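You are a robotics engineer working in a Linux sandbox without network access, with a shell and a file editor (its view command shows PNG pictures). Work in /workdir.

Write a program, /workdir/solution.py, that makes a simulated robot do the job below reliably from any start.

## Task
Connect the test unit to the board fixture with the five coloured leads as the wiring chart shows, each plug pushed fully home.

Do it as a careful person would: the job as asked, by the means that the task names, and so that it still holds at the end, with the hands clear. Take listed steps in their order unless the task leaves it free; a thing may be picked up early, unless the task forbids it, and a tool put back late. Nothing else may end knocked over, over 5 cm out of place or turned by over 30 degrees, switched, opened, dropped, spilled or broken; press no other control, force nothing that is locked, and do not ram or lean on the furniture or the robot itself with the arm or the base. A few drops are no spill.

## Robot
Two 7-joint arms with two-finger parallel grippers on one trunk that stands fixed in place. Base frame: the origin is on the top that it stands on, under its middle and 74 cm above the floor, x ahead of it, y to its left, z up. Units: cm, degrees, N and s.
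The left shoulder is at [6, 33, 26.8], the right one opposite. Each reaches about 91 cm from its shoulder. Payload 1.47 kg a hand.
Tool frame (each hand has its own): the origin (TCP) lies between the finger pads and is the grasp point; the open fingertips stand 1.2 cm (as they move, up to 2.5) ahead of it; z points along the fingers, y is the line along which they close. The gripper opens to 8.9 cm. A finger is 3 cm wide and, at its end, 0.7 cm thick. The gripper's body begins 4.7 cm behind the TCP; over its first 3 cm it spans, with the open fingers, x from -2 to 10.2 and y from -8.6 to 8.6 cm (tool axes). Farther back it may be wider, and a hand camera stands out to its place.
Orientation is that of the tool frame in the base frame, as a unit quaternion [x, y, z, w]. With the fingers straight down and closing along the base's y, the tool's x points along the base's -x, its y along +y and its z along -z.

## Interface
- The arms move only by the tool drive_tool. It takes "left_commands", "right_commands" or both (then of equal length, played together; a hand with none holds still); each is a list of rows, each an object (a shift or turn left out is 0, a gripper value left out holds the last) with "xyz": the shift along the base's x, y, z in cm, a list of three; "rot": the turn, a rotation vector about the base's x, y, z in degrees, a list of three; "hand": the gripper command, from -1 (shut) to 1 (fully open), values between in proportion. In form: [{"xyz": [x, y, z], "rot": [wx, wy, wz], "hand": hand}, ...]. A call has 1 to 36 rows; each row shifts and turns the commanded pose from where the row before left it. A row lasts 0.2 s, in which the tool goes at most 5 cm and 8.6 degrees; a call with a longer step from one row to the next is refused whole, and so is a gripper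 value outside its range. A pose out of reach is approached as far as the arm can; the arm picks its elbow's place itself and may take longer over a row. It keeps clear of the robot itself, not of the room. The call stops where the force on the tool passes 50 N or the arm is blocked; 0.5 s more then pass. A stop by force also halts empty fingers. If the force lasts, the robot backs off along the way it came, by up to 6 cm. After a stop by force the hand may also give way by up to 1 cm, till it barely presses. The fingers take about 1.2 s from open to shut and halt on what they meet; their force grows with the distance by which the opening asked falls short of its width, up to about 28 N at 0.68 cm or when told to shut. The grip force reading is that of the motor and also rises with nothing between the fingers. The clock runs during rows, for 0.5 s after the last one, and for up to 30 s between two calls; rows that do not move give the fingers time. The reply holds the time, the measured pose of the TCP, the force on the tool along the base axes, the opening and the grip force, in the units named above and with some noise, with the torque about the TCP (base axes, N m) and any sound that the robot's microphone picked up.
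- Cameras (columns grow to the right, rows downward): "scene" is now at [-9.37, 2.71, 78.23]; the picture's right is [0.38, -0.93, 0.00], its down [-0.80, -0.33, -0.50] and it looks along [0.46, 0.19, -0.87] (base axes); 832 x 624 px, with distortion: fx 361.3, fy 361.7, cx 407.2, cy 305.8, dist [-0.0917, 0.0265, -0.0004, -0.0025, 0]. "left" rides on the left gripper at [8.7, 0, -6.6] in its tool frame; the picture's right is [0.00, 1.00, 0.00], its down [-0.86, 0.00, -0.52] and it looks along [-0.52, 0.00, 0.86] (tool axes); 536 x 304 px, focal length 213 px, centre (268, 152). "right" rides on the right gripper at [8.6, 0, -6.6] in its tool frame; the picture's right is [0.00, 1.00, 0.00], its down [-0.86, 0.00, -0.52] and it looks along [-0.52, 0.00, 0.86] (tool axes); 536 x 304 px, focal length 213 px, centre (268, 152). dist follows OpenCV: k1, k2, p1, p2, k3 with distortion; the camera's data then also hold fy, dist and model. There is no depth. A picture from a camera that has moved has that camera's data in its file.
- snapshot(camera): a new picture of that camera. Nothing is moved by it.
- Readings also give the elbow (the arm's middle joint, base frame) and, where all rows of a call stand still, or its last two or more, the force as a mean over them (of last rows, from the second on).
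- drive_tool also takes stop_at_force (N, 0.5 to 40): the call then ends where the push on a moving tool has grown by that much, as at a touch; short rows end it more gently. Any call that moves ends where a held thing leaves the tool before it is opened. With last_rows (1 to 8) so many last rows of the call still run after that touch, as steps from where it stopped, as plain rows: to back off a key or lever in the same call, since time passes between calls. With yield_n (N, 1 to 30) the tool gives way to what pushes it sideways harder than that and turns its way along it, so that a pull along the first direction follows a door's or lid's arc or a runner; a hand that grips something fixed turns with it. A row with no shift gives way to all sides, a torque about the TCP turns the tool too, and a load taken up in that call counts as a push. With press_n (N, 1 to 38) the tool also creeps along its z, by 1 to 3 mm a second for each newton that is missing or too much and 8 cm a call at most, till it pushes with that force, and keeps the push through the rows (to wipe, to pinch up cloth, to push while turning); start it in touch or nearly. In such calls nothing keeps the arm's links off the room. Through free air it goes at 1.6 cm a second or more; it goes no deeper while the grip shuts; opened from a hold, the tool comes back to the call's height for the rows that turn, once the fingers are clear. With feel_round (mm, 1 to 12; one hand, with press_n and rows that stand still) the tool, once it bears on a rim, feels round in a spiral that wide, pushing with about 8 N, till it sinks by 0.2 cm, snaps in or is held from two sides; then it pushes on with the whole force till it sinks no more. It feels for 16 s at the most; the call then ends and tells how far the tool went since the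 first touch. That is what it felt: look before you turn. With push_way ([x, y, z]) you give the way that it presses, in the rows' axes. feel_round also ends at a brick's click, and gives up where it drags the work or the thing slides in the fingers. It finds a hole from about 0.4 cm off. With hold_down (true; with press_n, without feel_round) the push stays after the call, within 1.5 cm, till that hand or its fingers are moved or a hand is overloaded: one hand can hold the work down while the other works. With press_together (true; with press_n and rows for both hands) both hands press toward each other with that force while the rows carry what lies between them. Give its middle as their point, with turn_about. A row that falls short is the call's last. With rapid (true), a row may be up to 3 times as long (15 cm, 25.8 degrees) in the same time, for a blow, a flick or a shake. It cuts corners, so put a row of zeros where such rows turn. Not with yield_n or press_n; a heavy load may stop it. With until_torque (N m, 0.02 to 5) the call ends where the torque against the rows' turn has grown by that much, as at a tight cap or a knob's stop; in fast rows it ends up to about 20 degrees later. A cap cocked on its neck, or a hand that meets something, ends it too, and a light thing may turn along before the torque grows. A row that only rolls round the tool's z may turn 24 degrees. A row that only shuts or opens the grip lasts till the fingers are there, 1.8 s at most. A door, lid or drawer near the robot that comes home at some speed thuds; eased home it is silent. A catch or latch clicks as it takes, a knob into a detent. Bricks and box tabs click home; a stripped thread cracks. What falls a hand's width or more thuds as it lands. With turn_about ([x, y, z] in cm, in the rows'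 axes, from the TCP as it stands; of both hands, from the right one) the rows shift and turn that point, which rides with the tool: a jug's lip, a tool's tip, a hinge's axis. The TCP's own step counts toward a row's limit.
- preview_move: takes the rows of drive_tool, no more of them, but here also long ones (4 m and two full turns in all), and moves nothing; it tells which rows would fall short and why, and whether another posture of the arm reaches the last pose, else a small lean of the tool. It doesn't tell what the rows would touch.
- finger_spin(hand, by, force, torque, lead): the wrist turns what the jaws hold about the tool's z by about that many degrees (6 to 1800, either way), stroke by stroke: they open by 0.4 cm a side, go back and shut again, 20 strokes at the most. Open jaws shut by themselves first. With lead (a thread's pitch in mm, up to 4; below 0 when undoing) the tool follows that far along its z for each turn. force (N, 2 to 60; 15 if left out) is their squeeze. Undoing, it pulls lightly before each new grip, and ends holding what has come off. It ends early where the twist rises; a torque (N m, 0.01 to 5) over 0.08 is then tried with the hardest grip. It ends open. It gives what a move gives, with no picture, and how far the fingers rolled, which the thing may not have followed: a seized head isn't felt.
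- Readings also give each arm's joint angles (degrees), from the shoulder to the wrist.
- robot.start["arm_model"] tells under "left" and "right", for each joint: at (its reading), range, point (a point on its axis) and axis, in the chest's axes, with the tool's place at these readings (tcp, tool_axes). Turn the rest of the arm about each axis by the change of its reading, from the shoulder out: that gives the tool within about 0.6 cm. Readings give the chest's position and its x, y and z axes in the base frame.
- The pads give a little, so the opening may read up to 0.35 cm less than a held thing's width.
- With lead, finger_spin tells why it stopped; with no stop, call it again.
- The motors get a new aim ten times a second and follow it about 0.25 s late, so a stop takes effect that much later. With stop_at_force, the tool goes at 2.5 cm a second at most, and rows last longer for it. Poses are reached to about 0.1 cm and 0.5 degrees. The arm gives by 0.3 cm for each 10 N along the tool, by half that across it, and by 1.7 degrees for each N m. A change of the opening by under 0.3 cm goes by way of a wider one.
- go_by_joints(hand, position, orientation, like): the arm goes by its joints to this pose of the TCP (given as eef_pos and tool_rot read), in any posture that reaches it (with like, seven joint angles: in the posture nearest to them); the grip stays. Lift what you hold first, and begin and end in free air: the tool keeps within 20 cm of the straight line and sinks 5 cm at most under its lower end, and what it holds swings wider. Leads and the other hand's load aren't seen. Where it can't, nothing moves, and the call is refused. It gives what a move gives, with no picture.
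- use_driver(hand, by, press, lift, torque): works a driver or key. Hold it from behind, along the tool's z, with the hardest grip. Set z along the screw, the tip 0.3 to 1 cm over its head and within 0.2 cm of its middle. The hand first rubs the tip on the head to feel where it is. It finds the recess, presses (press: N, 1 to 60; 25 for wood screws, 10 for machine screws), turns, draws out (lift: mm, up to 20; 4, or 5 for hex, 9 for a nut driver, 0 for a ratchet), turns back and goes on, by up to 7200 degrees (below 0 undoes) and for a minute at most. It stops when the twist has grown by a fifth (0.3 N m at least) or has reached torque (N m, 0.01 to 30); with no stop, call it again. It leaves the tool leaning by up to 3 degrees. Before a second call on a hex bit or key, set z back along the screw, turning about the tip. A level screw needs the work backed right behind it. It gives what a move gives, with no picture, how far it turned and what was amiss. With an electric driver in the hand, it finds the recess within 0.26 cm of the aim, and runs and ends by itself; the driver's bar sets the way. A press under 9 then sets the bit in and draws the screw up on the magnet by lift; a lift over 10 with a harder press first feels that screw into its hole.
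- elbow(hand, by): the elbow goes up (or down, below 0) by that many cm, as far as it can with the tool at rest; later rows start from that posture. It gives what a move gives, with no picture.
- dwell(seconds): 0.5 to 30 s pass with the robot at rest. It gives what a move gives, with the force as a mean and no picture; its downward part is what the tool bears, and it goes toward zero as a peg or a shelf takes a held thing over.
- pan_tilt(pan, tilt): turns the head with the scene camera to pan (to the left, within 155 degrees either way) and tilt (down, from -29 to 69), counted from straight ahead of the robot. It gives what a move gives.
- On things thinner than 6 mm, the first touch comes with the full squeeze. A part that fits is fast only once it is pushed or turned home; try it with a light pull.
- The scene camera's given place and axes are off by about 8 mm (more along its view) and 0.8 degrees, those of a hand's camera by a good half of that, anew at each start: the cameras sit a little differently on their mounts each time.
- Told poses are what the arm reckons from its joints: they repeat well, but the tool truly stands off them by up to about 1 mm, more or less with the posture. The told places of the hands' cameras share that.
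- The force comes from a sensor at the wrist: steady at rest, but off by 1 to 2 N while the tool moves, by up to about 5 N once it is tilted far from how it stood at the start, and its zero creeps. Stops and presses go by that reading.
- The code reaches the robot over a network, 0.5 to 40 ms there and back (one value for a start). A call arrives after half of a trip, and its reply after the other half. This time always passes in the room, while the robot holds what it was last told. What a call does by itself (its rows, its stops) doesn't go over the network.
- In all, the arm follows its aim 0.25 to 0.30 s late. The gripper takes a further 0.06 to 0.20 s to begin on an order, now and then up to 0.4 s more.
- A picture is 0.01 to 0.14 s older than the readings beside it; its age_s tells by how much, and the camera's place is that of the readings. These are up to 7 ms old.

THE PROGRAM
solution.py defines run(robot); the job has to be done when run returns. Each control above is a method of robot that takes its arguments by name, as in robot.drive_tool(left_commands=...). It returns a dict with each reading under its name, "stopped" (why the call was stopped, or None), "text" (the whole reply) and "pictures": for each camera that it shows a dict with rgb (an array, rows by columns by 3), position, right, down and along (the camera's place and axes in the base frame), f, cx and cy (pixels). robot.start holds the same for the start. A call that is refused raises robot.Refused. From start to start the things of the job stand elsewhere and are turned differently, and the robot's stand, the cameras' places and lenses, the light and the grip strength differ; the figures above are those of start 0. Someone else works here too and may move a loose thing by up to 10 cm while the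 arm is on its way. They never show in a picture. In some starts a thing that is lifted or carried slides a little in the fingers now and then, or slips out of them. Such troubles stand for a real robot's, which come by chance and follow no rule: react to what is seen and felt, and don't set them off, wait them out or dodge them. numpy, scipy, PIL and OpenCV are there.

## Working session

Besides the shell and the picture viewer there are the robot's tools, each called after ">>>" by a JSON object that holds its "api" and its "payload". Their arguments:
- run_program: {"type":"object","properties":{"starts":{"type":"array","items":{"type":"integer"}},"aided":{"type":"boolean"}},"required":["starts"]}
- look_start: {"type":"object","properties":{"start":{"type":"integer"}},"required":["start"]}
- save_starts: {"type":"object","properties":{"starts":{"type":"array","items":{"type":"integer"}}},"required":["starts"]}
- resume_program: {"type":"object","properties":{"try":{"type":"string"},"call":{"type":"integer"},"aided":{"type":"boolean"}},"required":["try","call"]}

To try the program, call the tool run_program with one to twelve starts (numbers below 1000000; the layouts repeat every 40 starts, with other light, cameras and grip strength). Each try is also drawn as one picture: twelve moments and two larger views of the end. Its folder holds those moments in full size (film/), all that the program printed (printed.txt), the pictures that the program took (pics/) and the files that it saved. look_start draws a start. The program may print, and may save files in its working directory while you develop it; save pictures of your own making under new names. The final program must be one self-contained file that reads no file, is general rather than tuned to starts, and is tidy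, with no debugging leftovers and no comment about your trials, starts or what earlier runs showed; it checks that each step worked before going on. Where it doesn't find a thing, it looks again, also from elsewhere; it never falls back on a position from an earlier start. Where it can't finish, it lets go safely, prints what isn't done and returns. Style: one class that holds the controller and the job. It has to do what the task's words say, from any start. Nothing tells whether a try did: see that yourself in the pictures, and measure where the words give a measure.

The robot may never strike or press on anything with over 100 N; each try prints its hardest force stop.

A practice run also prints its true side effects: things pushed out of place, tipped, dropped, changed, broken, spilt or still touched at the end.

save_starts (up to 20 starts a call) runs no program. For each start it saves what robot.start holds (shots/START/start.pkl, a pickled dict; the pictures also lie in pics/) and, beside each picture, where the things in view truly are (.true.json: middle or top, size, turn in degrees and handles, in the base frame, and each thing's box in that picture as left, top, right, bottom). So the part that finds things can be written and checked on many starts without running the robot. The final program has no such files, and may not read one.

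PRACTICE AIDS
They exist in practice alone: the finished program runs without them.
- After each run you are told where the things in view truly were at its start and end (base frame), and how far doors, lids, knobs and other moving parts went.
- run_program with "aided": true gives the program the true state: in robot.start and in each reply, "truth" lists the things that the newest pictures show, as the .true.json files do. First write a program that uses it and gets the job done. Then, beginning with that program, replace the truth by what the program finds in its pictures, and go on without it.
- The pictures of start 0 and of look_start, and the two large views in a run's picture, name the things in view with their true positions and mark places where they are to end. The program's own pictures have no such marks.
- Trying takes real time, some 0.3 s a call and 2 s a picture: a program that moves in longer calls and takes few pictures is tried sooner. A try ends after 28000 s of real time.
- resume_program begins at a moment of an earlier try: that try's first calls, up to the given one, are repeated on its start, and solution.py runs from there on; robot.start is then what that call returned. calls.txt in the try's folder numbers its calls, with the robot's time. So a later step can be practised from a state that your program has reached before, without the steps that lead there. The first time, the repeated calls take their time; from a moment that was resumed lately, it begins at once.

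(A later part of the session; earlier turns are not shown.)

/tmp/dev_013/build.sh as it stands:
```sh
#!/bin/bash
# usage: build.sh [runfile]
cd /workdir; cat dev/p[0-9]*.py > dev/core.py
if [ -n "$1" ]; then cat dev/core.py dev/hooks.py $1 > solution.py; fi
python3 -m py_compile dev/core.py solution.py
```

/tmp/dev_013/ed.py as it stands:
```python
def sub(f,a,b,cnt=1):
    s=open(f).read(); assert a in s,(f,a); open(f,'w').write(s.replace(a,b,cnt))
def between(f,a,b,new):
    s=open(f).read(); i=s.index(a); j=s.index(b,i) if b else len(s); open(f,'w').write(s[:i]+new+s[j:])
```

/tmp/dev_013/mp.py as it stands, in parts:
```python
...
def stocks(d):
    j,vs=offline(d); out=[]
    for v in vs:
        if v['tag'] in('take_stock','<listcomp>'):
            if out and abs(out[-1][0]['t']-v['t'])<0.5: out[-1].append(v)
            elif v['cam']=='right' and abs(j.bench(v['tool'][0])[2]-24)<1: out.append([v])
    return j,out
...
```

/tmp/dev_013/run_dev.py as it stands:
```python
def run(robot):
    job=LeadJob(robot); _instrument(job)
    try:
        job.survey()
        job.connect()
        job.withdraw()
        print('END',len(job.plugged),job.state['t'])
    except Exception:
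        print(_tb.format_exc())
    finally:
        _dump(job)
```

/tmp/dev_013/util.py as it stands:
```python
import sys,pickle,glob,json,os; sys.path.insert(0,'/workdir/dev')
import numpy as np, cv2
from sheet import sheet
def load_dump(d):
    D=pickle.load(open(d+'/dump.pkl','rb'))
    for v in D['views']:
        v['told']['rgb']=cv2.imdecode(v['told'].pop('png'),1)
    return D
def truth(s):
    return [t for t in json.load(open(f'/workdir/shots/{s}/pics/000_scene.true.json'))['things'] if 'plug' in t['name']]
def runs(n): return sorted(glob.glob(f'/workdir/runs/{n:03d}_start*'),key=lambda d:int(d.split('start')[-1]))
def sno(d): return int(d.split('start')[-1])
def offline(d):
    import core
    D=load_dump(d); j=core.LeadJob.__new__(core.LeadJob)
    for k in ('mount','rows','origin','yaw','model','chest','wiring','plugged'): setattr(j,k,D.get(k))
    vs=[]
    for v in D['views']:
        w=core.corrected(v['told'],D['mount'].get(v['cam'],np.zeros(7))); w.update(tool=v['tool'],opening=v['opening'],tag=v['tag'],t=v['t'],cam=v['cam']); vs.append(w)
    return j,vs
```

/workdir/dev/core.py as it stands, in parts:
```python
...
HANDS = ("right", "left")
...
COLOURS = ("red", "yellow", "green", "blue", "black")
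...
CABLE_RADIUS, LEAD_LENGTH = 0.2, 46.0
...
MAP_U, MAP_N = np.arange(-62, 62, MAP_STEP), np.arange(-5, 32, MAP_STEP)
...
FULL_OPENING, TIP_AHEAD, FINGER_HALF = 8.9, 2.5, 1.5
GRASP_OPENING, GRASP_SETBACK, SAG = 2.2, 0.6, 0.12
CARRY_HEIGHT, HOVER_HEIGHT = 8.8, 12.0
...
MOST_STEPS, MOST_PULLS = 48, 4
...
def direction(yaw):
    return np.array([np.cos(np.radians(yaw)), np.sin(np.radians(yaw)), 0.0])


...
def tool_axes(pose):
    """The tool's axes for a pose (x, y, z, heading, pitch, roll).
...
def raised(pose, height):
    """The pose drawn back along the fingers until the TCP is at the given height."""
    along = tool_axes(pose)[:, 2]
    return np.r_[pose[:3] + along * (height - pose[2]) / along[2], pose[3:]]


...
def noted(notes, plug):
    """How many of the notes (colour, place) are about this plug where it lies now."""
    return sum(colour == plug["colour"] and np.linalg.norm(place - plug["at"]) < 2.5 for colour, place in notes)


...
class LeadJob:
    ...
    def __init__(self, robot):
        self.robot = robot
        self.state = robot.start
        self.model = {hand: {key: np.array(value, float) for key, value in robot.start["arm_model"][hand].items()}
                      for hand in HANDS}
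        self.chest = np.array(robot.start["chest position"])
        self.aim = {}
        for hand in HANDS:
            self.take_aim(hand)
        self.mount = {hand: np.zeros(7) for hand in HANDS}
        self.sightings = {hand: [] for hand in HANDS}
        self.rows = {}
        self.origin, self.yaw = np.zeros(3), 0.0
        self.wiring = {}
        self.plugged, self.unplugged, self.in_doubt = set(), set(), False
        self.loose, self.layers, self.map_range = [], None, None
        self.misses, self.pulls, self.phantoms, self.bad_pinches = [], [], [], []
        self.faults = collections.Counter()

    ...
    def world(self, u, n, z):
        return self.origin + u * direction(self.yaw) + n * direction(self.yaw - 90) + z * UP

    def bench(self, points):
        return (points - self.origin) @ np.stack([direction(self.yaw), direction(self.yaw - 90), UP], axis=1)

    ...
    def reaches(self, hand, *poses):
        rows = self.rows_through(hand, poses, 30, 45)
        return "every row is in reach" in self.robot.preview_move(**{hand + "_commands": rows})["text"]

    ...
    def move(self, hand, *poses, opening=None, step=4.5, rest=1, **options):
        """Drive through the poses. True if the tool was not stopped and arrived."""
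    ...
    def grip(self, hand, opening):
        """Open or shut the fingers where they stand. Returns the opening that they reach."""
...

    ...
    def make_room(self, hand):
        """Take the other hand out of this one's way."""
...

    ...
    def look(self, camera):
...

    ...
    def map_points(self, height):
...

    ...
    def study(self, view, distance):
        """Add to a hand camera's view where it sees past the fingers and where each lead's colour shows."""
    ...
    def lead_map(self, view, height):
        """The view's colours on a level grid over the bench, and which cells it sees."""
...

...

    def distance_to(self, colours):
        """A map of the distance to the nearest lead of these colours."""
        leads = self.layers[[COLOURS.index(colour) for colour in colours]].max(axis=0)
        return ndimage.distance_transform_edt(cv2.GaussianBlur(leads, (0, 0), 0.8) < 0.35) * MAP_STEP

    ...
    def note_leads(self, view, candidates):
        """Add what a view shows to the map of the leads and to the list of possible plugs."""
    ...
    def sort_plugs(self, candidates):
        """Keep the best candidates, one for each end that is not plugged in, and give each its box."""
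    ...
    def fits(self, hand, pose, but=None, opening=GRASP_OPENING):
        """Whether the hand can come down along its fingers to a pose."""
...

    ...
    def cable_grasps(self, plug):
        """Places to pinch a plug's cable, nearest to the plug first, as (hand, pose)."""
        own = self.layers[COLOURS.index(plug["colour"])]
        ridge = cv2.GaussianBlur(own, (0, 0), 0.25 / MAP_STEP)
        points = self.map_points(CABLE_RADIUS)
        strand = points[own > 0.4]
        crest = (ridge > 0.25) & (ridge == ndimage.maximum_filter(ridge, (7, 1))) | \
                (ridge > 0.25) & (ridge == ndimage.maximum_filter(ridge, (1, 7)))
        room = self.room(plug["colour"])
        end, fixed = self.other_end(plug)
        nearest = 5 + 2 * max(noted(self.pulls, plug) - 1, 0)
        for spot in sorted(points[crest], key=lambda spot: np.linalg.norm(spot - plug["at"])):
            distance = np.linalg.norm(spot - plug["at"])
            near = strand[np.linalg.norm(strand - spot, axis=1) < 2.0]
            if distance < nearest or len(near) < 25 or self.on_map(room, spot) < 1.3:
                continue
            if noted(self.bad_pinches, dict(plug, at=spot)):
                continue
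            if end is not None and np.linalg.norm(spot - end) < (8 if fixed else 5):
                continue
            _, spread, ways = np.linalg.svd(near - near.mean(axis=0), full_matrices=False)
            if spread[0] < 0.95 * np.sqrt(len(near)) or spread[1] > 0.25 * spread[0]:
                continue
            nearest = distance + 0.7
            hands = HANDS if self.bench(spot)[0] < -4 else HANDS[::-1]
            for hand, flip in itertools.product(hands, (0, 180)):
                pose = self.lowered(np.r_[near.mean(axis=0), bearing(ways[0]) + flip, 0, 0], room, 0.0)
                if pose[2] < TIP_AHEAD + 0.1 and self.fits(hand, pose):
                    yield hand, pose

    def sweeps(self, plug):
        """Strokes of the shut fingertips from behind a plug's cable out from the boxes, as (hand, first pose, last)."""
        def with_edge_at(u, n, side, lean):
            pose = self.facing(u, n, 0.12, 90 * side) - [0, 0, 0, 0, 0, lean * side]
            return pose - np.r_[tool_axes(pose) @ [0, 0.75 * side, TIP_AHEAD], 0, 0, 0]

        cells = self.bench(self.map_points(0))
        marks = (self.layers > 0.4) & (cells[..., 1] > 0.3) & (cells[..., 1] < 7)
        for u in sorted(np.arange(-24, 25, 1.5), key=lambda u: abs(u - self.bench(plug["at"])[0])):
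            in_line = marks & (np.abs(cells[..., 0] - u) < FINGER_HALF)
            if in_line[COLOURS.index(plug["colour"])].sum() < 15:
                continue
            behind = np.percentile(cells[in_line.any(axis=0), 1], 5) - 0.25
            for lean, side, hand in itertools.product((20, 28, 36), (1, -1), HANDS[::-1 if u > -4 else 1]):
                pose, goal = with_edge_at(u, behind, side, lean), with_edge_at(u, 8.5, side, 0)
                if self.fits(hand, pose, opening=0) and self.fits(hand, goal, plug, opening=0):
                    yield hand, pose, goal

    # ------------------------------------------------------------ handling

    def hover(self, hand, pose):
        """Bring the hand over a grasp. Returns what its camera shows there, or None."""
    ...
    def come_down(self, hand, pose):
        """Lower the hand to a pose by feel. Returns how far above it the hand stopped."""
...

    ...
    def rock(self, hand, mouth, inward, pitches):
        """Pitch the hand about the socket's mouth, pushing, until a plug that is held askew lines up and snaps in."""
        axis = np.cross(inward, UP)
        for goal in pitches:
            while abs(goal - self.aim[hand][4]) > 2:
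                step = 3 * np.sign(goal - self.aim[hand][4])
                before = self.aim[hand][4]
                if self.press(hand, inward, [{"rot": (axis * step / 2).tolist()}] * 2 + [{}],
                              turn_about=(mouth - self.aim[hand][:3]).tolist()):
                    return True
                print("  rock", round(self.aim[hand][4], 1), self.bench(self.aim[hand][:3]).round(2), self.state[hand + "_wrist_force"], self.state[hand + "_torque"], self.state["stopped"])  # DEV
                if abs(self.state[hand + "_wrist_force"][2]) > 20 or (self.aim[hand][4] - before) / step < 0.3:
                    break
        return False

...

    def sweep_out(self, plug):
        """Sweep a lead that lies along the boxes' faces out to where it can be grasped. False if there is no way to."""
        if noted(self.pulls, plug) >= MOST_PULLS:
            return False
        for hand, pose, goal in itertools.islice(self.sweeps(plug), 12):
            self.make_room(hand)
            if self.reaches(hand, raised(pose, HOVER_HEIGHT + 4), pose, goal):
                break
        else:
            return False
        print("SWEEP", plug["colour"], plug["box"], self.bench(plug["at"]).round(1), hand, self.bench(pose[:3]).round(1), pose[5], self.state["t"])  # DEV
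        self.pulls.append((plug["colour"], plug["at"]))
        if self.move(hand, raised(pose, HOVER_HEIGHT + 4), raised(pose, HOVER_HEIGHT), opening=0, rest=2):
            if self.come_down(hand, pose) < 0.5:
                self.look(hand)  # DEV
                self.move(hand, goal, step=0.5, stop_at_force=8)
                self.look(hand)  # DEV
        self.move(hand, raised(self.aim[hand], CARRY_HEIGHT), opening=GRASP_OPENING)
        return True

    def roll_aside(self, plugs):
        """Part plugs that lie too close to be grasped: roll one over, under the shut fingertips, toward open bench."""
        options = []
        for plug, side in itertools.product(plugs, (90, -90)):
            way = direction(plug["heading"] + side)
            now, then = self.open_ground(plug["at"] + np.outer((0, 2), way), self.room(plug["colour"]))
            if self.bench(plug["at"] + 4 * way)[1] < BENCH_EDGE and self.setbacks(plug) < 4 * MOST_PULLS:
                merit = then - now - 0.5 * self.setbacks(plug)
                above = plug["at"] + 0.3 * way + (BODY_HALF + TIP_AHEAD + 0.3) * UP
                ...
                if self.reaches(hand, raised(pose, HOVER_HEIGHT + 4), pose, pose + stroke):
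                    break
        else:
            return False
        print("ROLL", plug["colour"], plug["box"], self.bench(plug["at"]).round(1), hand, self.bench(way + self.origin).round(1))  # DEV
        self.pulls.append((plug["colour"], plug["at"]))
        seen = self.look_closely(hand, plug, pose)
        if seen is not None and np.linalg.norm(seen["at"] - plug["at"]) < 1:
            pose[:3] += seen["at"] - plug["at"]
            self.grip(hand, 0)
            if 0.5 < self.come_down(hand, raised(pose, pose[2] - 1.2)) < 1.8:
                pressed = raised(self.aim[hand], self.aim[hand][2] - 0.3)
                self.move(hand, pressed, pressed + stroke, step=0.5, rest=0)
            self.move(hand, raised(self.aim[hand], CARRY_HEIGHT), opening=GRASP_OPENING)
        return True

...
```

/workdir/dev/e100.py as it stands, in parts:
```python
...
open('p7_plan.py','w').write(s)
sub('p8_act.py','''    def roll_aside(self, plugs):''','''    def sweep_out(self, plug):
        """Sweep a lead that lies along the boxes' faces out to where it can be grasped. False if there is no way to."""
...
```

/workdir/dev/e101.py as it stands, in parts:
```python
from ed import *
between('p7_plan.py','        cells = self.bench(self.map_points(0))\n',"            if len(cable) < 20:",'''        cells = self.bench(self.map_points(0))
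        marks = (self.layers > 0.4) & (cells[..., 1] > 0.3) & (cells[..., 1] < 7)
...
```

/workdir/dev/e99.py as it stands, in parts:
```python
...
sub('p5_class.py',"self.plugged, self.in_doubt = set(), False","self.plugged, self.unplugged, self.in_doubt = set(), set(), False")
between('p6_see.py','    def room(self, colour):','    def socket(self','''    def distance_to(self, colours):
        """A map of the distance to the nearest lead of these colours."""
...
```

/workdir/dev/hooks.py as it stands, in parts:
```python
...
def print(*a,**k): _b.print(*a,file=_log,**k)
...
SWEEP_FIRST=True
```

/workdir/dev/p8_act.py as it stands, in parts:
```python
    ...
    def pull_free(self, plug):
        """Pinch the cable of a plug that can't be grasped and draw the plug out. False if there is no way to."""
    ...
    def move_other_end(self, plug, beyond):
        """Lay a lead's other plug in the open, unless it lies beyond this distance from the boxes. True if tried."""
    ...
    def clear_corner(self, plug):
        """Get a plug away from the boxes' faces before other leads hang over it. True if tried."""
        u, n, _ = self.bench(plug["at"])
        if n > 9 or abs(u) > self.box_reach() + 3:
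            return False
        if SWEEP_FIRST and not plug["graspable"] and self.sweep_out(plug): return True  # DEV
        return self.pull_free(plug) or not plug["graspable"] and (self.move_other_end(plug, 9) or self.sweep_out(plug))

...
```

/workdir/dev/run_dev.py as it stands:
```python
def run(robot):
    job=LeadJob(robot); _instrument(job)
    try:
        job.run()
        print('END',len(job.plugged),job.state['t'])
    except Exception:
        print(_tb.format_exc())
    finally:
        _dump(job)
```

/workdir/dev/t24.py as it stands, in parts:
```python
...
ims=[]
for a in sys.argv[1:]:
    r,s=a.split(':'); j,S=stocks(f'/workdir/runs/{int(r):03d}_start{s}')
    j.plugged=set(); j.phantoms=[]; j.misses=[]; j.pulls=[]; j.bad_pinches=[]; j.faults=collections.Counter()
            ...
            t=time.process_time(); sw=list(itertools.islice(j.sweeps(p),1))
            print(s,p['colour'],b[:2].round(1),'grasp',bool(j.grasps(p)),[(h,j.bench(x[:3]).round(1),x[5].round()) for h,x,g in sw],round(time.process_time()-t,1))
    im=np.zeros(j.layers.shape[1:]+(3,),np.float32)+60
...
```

View /workdir/view/a.png

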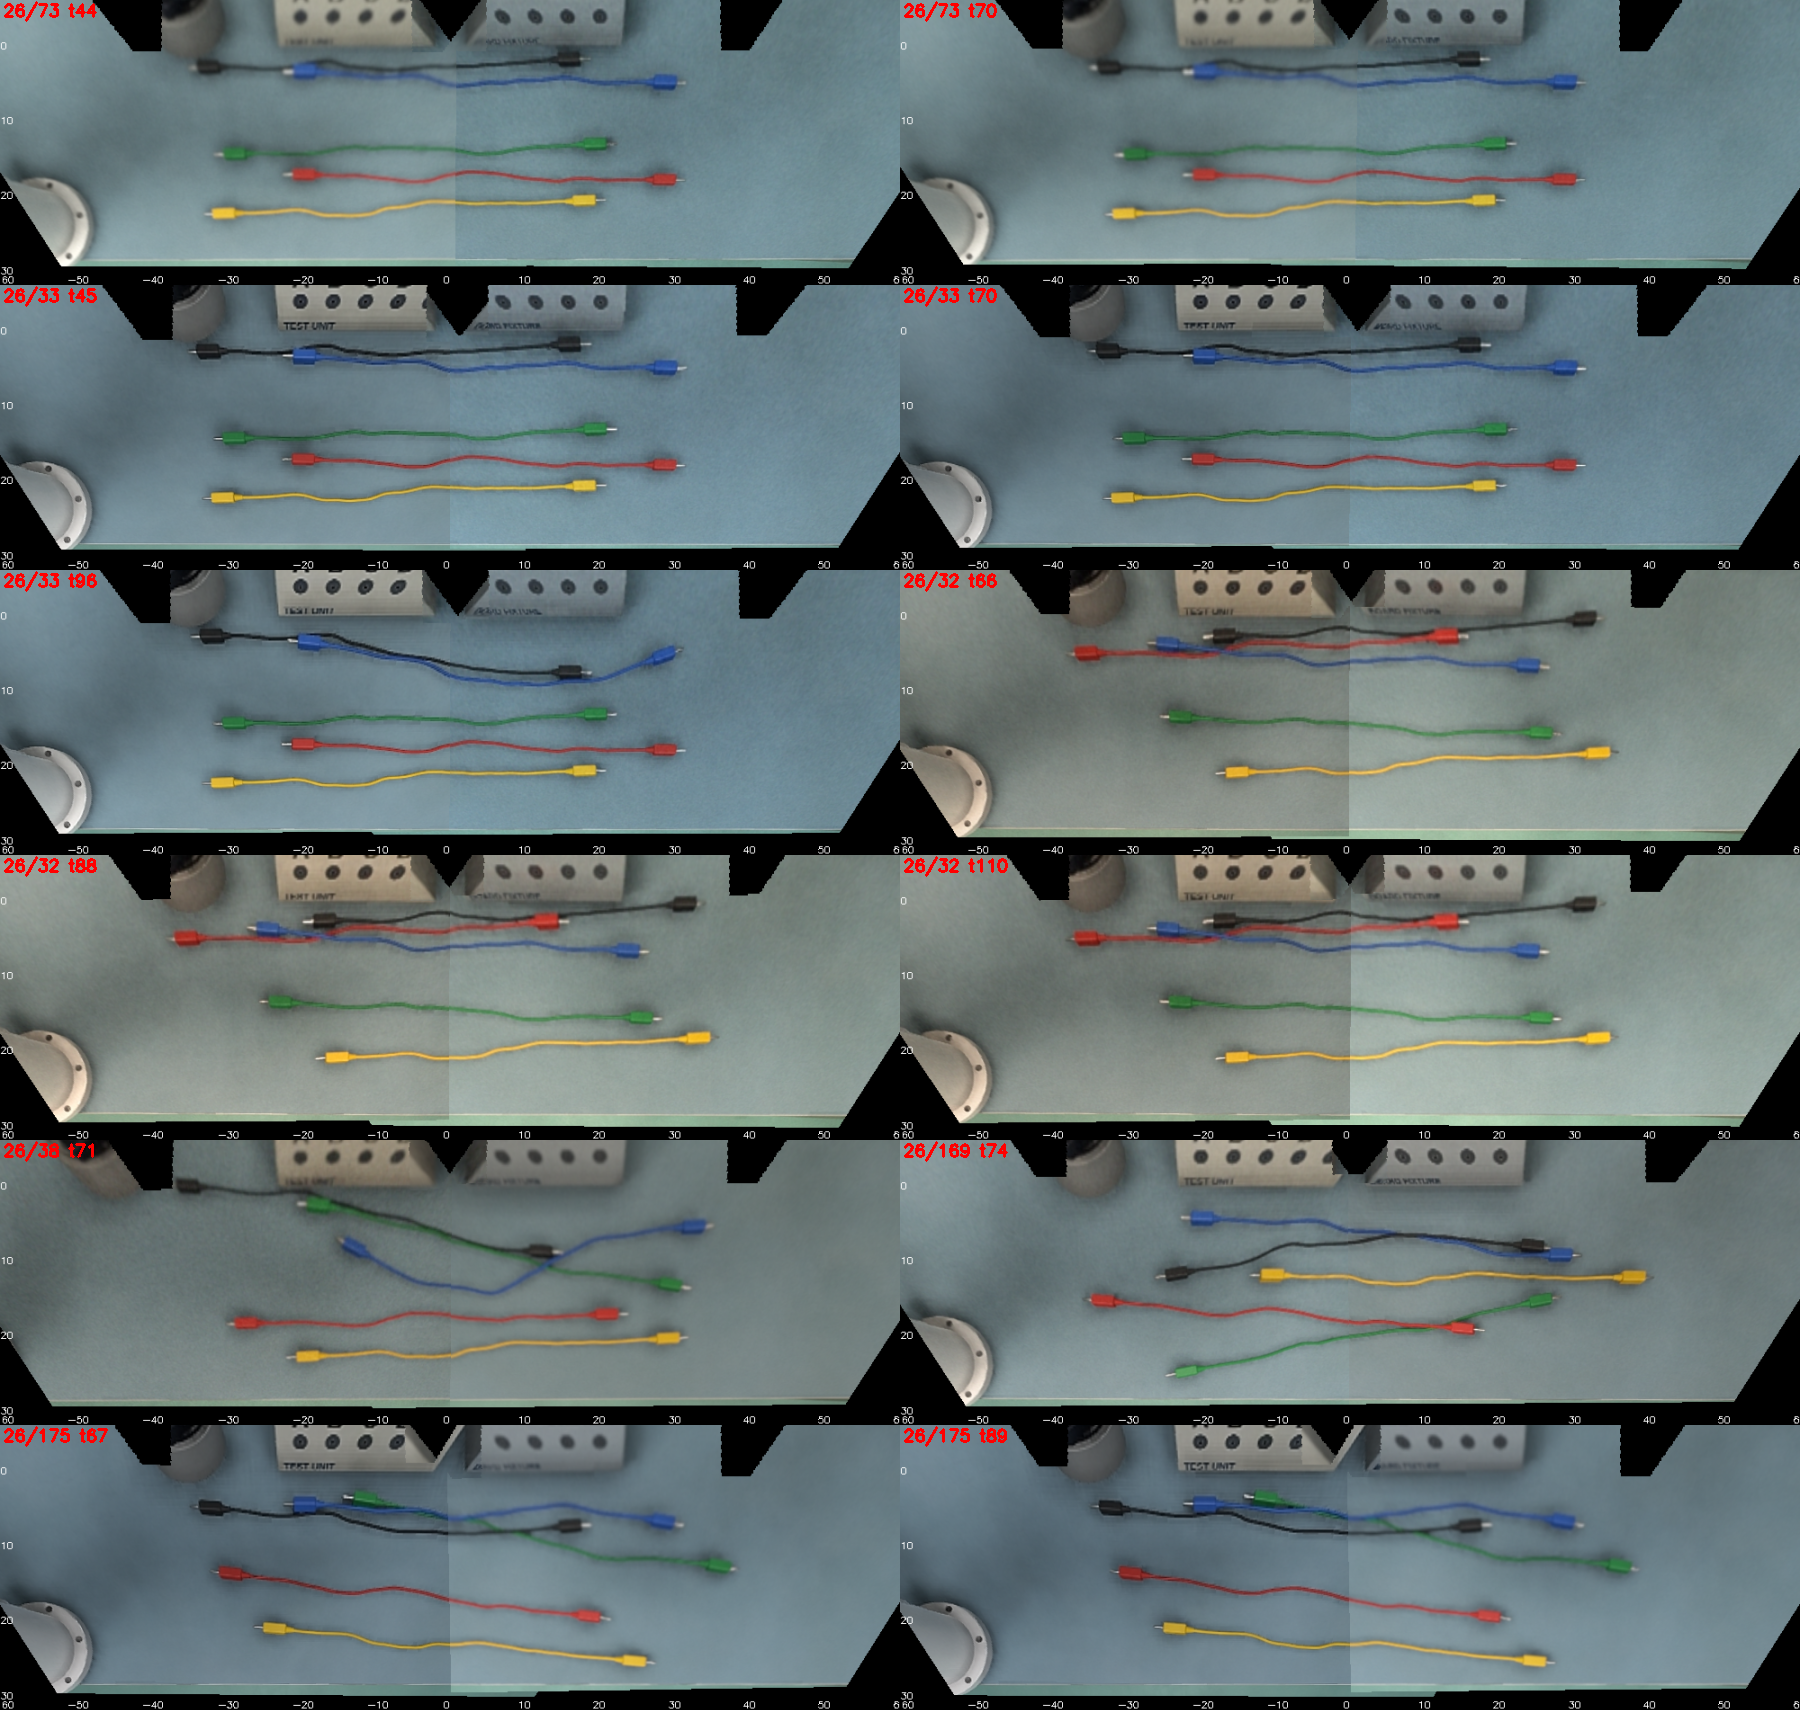

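View /workdir/view/b.png

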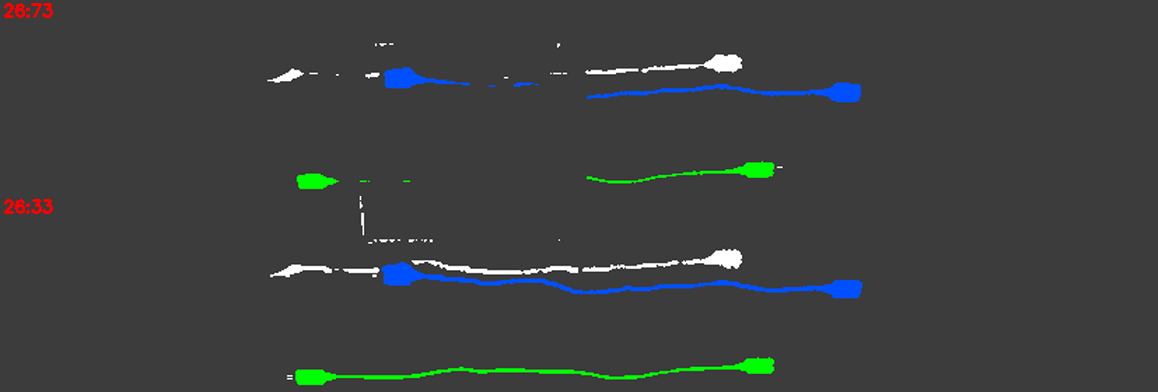

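```bash
cd /workdir/dev; grep -A4 "SWEEP" ../runs/026_start{33,38,73}/log.txt | cut -c17-175 | grep -v "^$" | grep -v " 12\.\| 11\.9\| 4\.[45]" | head -40; cat > t25.py <<'E'
from util import *
import core
from core import *
from mp import stocks
out=[]
for r in (15,16,17,19,20,21,23,25,26):
  for d in runs(r):
    try: j,S=stocks(d)
    except Exception as e: continue
    if not S: continue
    for v in S[0][:2]:
        j.study(v,33); L,seen=j.lead_map(v,CABLE_RADIUS)
        cols=(MAP_U>-10)&(MAP_U<0) if v['cam']=='right' else (MAP_U>0)&(MAP_U<10)
        rows=(MAP_N>0.8)&(MAP_N<26)
        lev=[np.median(L[k][rows][:,cols].max(axis=0)) for k in range(5)]
        out.append((min(lev),r,sno(d),v['cam'],np.round(lev,2)))
out.sort(key=lambda x:x[0])
for o in out[:22]: print(o[1:])
print(len(out),np.percentile([o[4] for o in out],[5,25,50,75],axis=0).round(2))
E
python3 t25.py
```

```text
t33/log.txt:SWEEP black 1 [15.9  2.1  0.6] left [10.5  2.2  2.7] -28.0 51.0
t33/log.txt-  [59.6] l ->[10.51  2.47  3.17] h90 e[ 0.22 -0.21  0.49] F[-0.1, -0.9, 0.3] o0.0 q[ 16  11   2 140 -16  56  74] NOT-ARRIVED stopped in row 11 (lef
t33/log.txt-  [62.6] l ->[10.54  7.72  2.67] h90 e[0.01 0.05 0.05] F[-0.3, 0.2, 0.0] o0.0 q[ 12   4   3 153  -1  23  60]   
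t33/log.txt:SWEEP black 1 [15.8  2.2  0.6] left [10.5  2.3  2.7] -28.0 76.7
t33/log.txt-  [85.5] l ->[10.56  2.6   3.06] h90 e[ 0.26 -0.18  0.38] F[0.3, -0.4, -0.2] o0.0 q[ 17  11   0 140 -16  55  74] NOT-ARRIVED stopped in row 12 (lef
t33/log.txt-  [88.5] l ->[10.61  7.73  2.81] h90 e[0.07 0.09 0.19] F[-1.8, 1.5, 4.7] o0.0 q[ 13   3   1 153   0  24  59]   
t38/log.txt:SWEEP black 1 [12.3  2.1  0.6] left [7.5 2.4 2.6] -36.0 51.6
t38/log.txt-  [56.2] l ->[ 7.46  9.18 11.88] h90 e[-0.05 -0.01 -0.12] F[0.71, -0.91, -0.36] o0.0 q[ 22  20  -6 111 -15  81  67]   
t38/log.txt-  [60.9] l ->[7.49 2.46 2.51] h90 e[ 0.06 -0.08 -0.07] F[0.7, -0.9, 0.1] o0.0 q[ 19  22  -8 127 -18  63  69]   
t38/log.txt-  [63.8] l ->[7.54 7.73 2.58] h90 e[ 0.02  0.04 -0.04] F[-0.3, 0.4, -0.2] o0.0 q[  9   9  -4 145   2  25  49]   
t38/log.txt:SWEEP green 0 [-17.5   3.    0.6] right [-15.    2.4   2.7] -28.0 162.9
t38/log.txt-  [171.6] r ->[-15.     2.63   3.1 ] h90 e[ 0.19 -0.2   0.42] F[0.9, 0.1, 0.9] o0.0 q[ 67  28  -6 117  53  38 -26] NOT-ARRIVED stopped in row 11 (r
t38/log.txt-  [174.5] r ->[-15.02   7.73   2.65] h90 e[-0.03  0.    0.03] F[-0.1, 0.4, 0.2] o0.0 q[ 87  29 -24 117  18  38   6]   
t73/log.txt:SWEEP black 1 [15.9  2.1  0.6] left [10.5  2.2  2.7] -28.0 50.9
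t73/log.txt-  [59.2] l ->[10.51  2.52  3.17] h90 e[ 0.26 -0.24  0.49] F[0.6, -0.5, 0.1] o0.0 q[ 14  11   4 140 -16  56  75] NOT-ARRIVED stopped in row 9 (left 
t73/log.txt-  [62.2] l ->[10.45  7.81  2.64] h90 e[ 0.   -0.08  0.02] F[0.1, 0.2, 0.0] o0.0 q[ 10   4   5 153  -1  23  60]   
t73/log.txt:SWEEP black 1 [15.7  2.   0.6] left [10.5  2.2  2.7] -28.0 77.4
t73/log.txt-  [85.7] l ->[10.49  2.48  3.21] h90 e[ 0.22 -0.23  0.53] F[0.3, -0.7, 0.5] o0.0 q[ 15  11   2 140 -16  55  74] NOT-ARRIVED stopped in row 9 (left 
t73/log.txt-  [86.8] l ->[10.45  5.42  8.82] h90 e[-0.06 -0.03  0.02] F[0.3, -0.3, 0.0] o2.21 q[ 16   7   3 133 -13  66  73]   
t73/log.txt:SWEEP black 1 [15.8  2.2  0.6] left [10.5  2.2  2.7] -28.0 101.9
t73/log.txt-  [110.4] l ->[10.5   2.5   3.15] h90 e[ 0.24 -0.23  0.47] F[0.5, -0.4, 0.1] o0.0 q[ 15  11   3 140 -16  56  75] NOT-ARRIVED stopped in row 10 (lef
t73/log.txt-  [113.4] l ->[10.48  7.7   2.66] h90 e[-0.05  0.02  0.04] F[0.1, 0.0, 0.3] o0.0 q[ 10   3   4 153   0  23  60]   
t73/log.txt:SWEEP black 1 [15.8  2.1  0.6] left [10.5  2.2  2.7] -28.0 127.8
t73/log.txt-  [136.4] l ->[10.57  2.46  3.2 ] h90 e[ 0.26 -0.16  0.52] F[0.2, -0.5, 0.6] o0.0 q[ 16  11   1 140 -16  55  74] NOT-ARRIVED stopped in row 11 (lef
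t73/log.txt-  [137.5] l ->[10.49  5.39  8.81] h90 e[-0.1  -0.    0.01] F[0.3, 0.0, -0.1] o2.21 q[ 17   7   2 133 -13  66  73]   
(16, 20, 'right', array([0.98, 0.  , 0.81, 0.93, 0.88], dtype=float32))
(19, 60, 'right', array([0.93, 0.  , 0.69, 0.85, 1.  ], dtype=float32))
(21, 135, 'right', array([0.53, 0.72, 0.  , 0.79, 0.72], dtype=float32))
(21, 149, 'right', array([0.72, 1.  , 0.76, 0.89, 0.08], dtype=float32))
(16, 29, 'left', array([0.82, 0.88, 0.79, 0.84, 0.09], dtype=float32))
(16, 29, 'right', array([0.55, 0.9 , 0.55, 0.75, 0.1 ], dtype=float32))
(17, 55, 'right', array([0.83, 0.9 , 0.2 , 0.88, 1.  ], dtype=float32))
(20, 95, 'right', array([0.86, 0.95, 0.2 , 0.88, 1.  ], dtype=float32))
(23, 175, 'right', array([0.93, 0.95, 0.25, 0.97, 0.73], dtype=float32))
(15, 15, 'right', array([0.96, 1.  , 0.27, 0.96, 1.  ], dtype=float32))
(17, 40, 'right', array([0.9 , 0.94, 0.46, 0.83, 0.28], dtype=float32))
(26, 175, 'right', array([0.93, 0.97, 0.28, 0.94, 0.91], dtype=float32))
(23, 175, 'left', array([0.67, 0.79, 0.29, 0.6 , 0.69], dtype=float32))
(26, 38, 'right', array([0.66, 0.73, 0.3 , 0.59, 0.52], dtype=float32))
(23, 160, 'right', array([0.86, 0.92, 0.4 , 0.76, 0.31], dtype=float32))
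(20, 81, 'left', array([0.96, 0.75, 0.31, 0.66, 0.42], dtype=float32))
(26, 38, 'left', array([0.66, 0.69, 0.32, 0.59, 0.55], dtype=float32))
(25, 38, 'left', array([0.64, 0.69, 0.32, 0.62, 0.59], dtype=float32))
(25, 38, 'right', array([0.68, 0.76, 0.32, 0.57, 0.55], dtype=float32))
(20, 81, 'right', array([0.77, 0.88, 0.32, 0.55, 0.57], dtype=float32))
(15, 6, 'left', array([0.98, 0.67, 0.32, 0.48, 0.87], dtype=float32))
(21, 131, 'right', array([0.65, 0.75, 0.34, 0.37, 0.57], dtype=float32))
184 [[0.65 0.61 0.32 0.53 0.51]
 [0.81 0.78 0.54 0.64 0.83]
 [0.91 0.88 0.65 0.72 0.95]
 [0.96 0.95 0.77 0.84 1.  ]]
```

```bash
cd /workdir/dev; grep -A8 "HANDLE green 0 \[-17.5" ../runs/026_start38/log.txt | cut -c1-170 | head -9; grep -A8 "HANDLE green 0 \[-14.6" ../runs/026_start175/log.txt | cut -c1-170 | head -9
cat > e102.py <<'E'
from ed import *
between('p7_plan.py','    def sweeps(self, plug):',None,'''    def sweeps(self, plug):
        """Poses, nearest to a plug first, that lean the shut fingertips in between its cable and the boxes."""
        cells = self.bench(self.map_points(0))
        strip = (cells[..., 1] > 0.6) & (cells[..., 1] < 7)
        own = strip & (self.cable_map(plug["colour"]) > 0.4)
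        leads = own | strip & (self.layers.max(axis=0) > 0.4)
        for u in sorted(np.arange(-24, 25, 1.5), key=lambda u: abs(u - self.bench(plug["at"])[0])):
            in_line = np.abs(cells[..., 0] - u) < FINGER_HALF
            if (own & in_line).sum() < 20:
                continue
            n = np.percentile(cells[leads & in_line, 1], 5) - 0.35
            spot = self.world(u, max(n, 1.5), 0.12)
            if noted(self.bad_pinches, dict(plug, at=spot)) or any(
                    np.linalg.norm(other["at"] - spot) < 4 for other in self.loose):
                continue
            for side, hand in itertools.product((1, -1), HANDS[::-1 if u > -4 else 1]):
                pose = np.r_[spot, self.yaw + 90 + 90 * side, 0, -side * (36 if n < 2.5 else 26)]
                pose[:3] -= tool_axes(pose) @ [0, 0.75 * side, TIP_AHEAD]
                if self.fits(hand, pose, opening=0):
                    yield hand, spot, pose
''')
sub('p7_plan.py','''        own = self.layers[COLOURS.index(plug["colour"])]
        ridge''','''        own = self.cable_map(plug["colour"])
        ridge''')
sub('p6_see.py','''    def distance_to(self, colours):''','''    def cable_map(self, colour):
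        """The map of one lead, with a blurred and faint cable brought up to strength."""
        layer = self.layers[COLOURS.index(colour)]
        return layer / ndimage.maximum_filter(layer, 7).clip(0.55, 1)

    def distance_to(self, colours):''')
between('p8_act.py','    def sweep_out(self, plug):','    def roll_aside(self, plugs):','''    def wipe(self, hand, pose, stroke):
        """Bring the shut fingertips down toward a pose and draw them along, bearing lightly on what they meet."""
        self.grip(hand, 0)
        if self.come_down(hand, pose) < 1.8:
            pressed = raised(self.aim[hand], max(self.aim[hand][2] - 0.3, pose[2]))
            self.look(hand)  # DEV
            self.move(hand, pressed, pressed + stroke, step=0.5, rest=0)
            self.look(hand)  # DEV
        self.move(hand, raised(self.aim[hand], CARRY_HEIGHT), opening=GRASP_OPENING)

    def sweep_out(self, plug):
        """Sweep a lead that lies along the boxes' faces out to where it can be grasped. False if there is no way to."""
        if noted(self.pulls, plug) >= MOST_PULLS:
            return False
        for hand, spot, pose in itertools.islice(self.sweeps(plug), 12):
            stroke = np.r_[(8.5 - self.bench(spot)[1]) * direction(self.yaw - 90), 0, 0, 0]
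            self.make_room(hand)
            if self.reaches(hand, raised(pose, HOVER_HEIGHT + 4), pose, pose + stroke):
                break
        else:
            return False
        print("SWEEP", plug["colour"], plug["box"], self.bench(plug["at"]).round(1), hand, self.bench(pose[:3]).round(1), pose[5], self.state["t"])  # DEV
        self.pulls.append((plug["colour"], plug["at"]))
        self.bad_pinches.append((plug["colour"], spot))
        if self.move(hand, raised(pose, HOVER_HEIGHT + 4), raised(pose, HOVER_HEIGHT), opening=GRASP_OPENING):
            self.wipe(hand, pose, stroke)
        return True

''')
between('p8_act.py','''            pose[:3] += seen["at"] - plug["at"]
            self.grip(hand, 0)''','''        return True

    # ------------------------------------------------------------ the job''','''            pose[:3] += seen["at"] - plug["at"]
            self.wipe(hand, raised(pose, pose[2] - 1.2), stroke)
''')
E
python3 e102.py; sed -i 's/bad_pinches/spent_spots/g' p*.py t24.py; sed -i 's/for h,x,g in sw/for h,g,x in sw/' t24.py; ./build.sh dev/run_dev.py; python3 t24.py 25:33 26:73 25:32 25:38 23:169 23:176 23:175 | grep False
cat > t26.py <<'E'
from util import *
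import core, collections, itertools
from core import *
from mp import stocks
for a in '21:135 17:55 23:175 15:15 26:38 20:81 15:6 21:131 26:73 16:29 23:160 21:149'.split():
    r,s=a.split(':'); j,S=stocks(f'/workdir/runs/{int(r):03d}_start{s}')
    j.plugged=set(); j.phantoms=[]; j.misses=[]; j.pulls=[]; j.spent_spots=[]; j.faults=collections.Counter()
    j.layers=np.zeros((5,len(MAP_N),len(MAP_U)),np.float32); j.map_range=np.full(j.layers.shape[1:],np.inf); c=[]
    for v in S[0]: j.note_leads(j.study(v,33),c)
    j.sort_plugs(c); j.fits=lambda *a,**k:True
    res={}
    for p in j.loose:
        if p['box']: continue
        new={tuple(j.bench(x[:3])[:2].round()) for h,x in j.cable_grasps(p)}
        j.cable_map=lambda c:j.layers[COLOURS.index(c)]
        old={tuple(j.bench(x[:3])[:2].round()) for h,x in j.cable_grasps(p)}
        del j.cable_map
        res[p['colour']]=(len(old),len(new))
    print(a,res)
E
python3 t26.py
```

```text
HANDLE green 0 [-17.5   2.9] right (0, 0, -18) 77.0
  [80.7] r ->[-17.39   6.65  12.  ] h83 e[-0.    0.04  0.  ] F[0.49, 0.25, -0.3] o2.26 q[ 63  10  -3 126  27  40   2]   
closeup green [-17.63   3.01   0.65] 172 0.88 0.0
  [82.6] r ->[-17.17   4.47   4.83] h82 e[0.07 0.   0.03] F[0.2, 0.1, 0.0] o2.26 q[ 63  20   1 125  32  30  -1]   
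  [85.1] r ->[-17.07   3.93   3.42] h82 e[ 0.11 -0.01  0.42] F[0.3, 0.2, 0.3] o2.26 q[ 63  23   2 125  34  28  -2] NOT-ARRIVED stopped in row 10 (right hand): the force o
  [86.4] r ->[-17.77   8.37  17.04] h82 e[-0.05 -0.11  0.04] F[0.1, 0.1, 0.0] o2.26 q[ 60   4  -2 125  24  47   5]   
  [89.8] r ->[-21.05  18.51  24.07] h-0 e[-0.03 -0.05  0.07] F[0.1, 0.0, -0.1] o8.88 q[ 52  -7   1 123   0  64  98]   
  [91.3] l ->[20.94 18.55 23.96] h0 e[-0.   -0.08 -0.04] F[-0.1, 0.0, -0.1] o8.88 q[  5  18  -3  93   1  70 -44]   
STOCK 0 [('red', -27, 19, 0.87, True), ('red', 21, 17, 0.87, True), ('yellow', -19, 23, 0.88, True), ('yellow', 29, 20, 0.89, True), ('green', -18, 3, 0.84, True), ('gree
HANDLE green 0 [-14.6   3. ] right (0, 0, -18) 308.2
  [312.0] r ->[-14.32   6.72  11.96] h84 e[ 0.02  0.   -0.04] F[0.55, 0.17, -0.26] o2.16 q[ 79  -1 -16 140  27  37   2]   
closeup green [-14.54   3.05   0.65] 175 0.89 0.0
  [313.8] r ->[-14.07   4.37   4.77] h85 e[-0.05  0.06 -0.03] F[0.6, -1.0, -0.1] o2.16 q[ 84  12 -16 139  44  28 -10]   
  [316.6] r ->[-14.04   4.01   3.32] h85 e[ 0.08 -0.12  0.32] F[0.3, -1.3, 0.8] o2.16 q[ 83  15 -14 138  48  26 -13] NOT-ARRIVED stopped in row 11 (right hand): the force
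  [318.7] r ->[-14.46   8.33  17.01] h85 e[-0.1   0.16  0.01] F[0.3, -0.8, -0.1] o2.16 q[ 79  -9 -19 139  20  45   7]   
  [322.3] r ->[-20.98  18.58  24.03] h-0 e[ 0.07 -0.05  0.03] F[0.0, -0.3, 0.7] o8.84 q[ 56 -27  -2 141  -1  66 100]   
  [324.0] l ->[21.   18.48 23.87] h0 e[-0.02  0.01 -0.13] F[0.6, 0.4, -0.4] o8.88 q[  6   5   5 109  -1  66 -34]   
STOCK 4 [('red', -32, 13, 0.88, True), ('yellow', -23, 21, 0.9, True), ('yellow', 24, 25, 0.89, True), ('green', -15, 3, 0.88, True), ('blue', -20, 5, 0.86, True), ('blac
33 black [-32.2   2.8] grasp False [('right', array([-24. ,   3.3,   2.6]), np.float64(-36.0))] 0.2
33 black [15.9  2.1] grasp False [('left', array([10.5,  2.4,  2.6]), np.float64(-36.0))] 0.2
73 black [-32.2   3. ] grasp False [('right', array([-24. ,   3. ,   2.7]), np.float64(-26.0))] 0.1
73 black [15.9  2.1] grasp False [('left', array([10.5,  2.4,  2.6]), np.float64(-36.0))] 0.1
32 red [-34.8   5.3] grasp False [('right', array([-12. ,   2.9,   2.6]), np.float64(-36.0))] 0.2
32 blue [-24.1   4.1] grasp False [('right', array([-12. ,   2.9,   2.6]), np.float64(-36.0))] 0.2
32 black [-16.8   3.1] grasp False [('right', array([-12. ,   2.9,   2.6]), np.float64(-36.0))] 0.1
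38 black [12.3  2.3] grasp False [('left', array([7.5, 2.4, 2.6]), np.float64(-36.0))] 0.2
169 black [24.1  1.8] grasp False [('left', array([19.5,  2.6,  2.6]), np.float64(-36.0))] 0.1
175 green [-11.5   4.3] grasp False [('right', array([-7.5,  4.4,  2.7]), np.float64(-26.0))] 0.1
21:135 {'red': (38, 39), 'yellow': (40, 40), 'green': (15, 15), 'blue': (14, 14), 'black': (10, 11)}
17:55 {'red': (40, 39), 'yellow': (40, 40), 'green': (15, 15), 'blue': (13, 14), 'black': (10, 15)}
23:175 {'red': (41, 39), 'yellow': (39, 39), 'green': (12, 13), 'blue': (15, 12), 'black': (9, 9)}
15:15 {'red': (38, 38), 'yellow': (38, 38), 'green': (15, 15), 'blue': (11, 11), 'black': (11, 12)}
26:38 {'red': (41, 40), 'yellow': (41, 41), 'green': (4, 26), 'blue': (34, 34), 'black': (19, 19)}
20:81 {'red': (27, 27), 'yellow': (19, 20), 'green': (0, 17), 'blue': (24, 24), 'black': (15, 12)}
15:6 {'red': (18, 18), 'yellow': (25, 25), 'green': (0, 33), 'blue': (29, 31), 'black': (40, 41)}
21:131 {'red': (33, 33), 'yellow': (39, 39), 'green': (19, 19), 'blue': (30, 41), 'black': (13, 23)}
26:73 {'red': (39, 40), 'yellow': (40, 40), 'green': (13, 33), 'blue': (24, 25), 'black': (14, 18)}
16:29 {'red': (40, 43), 'yellow': (21, 21), 'green': (18, 18), 'blue': (14, 15), 'black': (1, 4)}
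23:160 {'red': (17, 17), 'yellow': (26, 26), 'green': (14, 20), 'blue': (40, 40), 'black': (22, 17)}
21:149 {'red': (39, 42), 'yellow': (21, 22), 'green': (17, 19), 'blue': (5, 5), 'black': (3, 3)}
```

```bash
cd /workdir/dev; cat > e103.py <<'E'
from ed import *
sub('p8_act.py','if SWEEP_FIRST and not plug["graspable"] and self.sweep_out(plug)','if SWEEP_FIRST and self.sweep_out(plug)')
sub('p8_act.py','return self.pull_free(plug) or not plug["graspable"] and (self.move_other_end(plug, 9) or self.sweep_out(plug))','return self.pull_free(plug) or self.sweep_out(plug) or not plug["graspable"] and self.move_other_end(plug, 9)')
E
python3 e103.py; ./build.sh dev/run_dev.py
```

```text
(no output)
```

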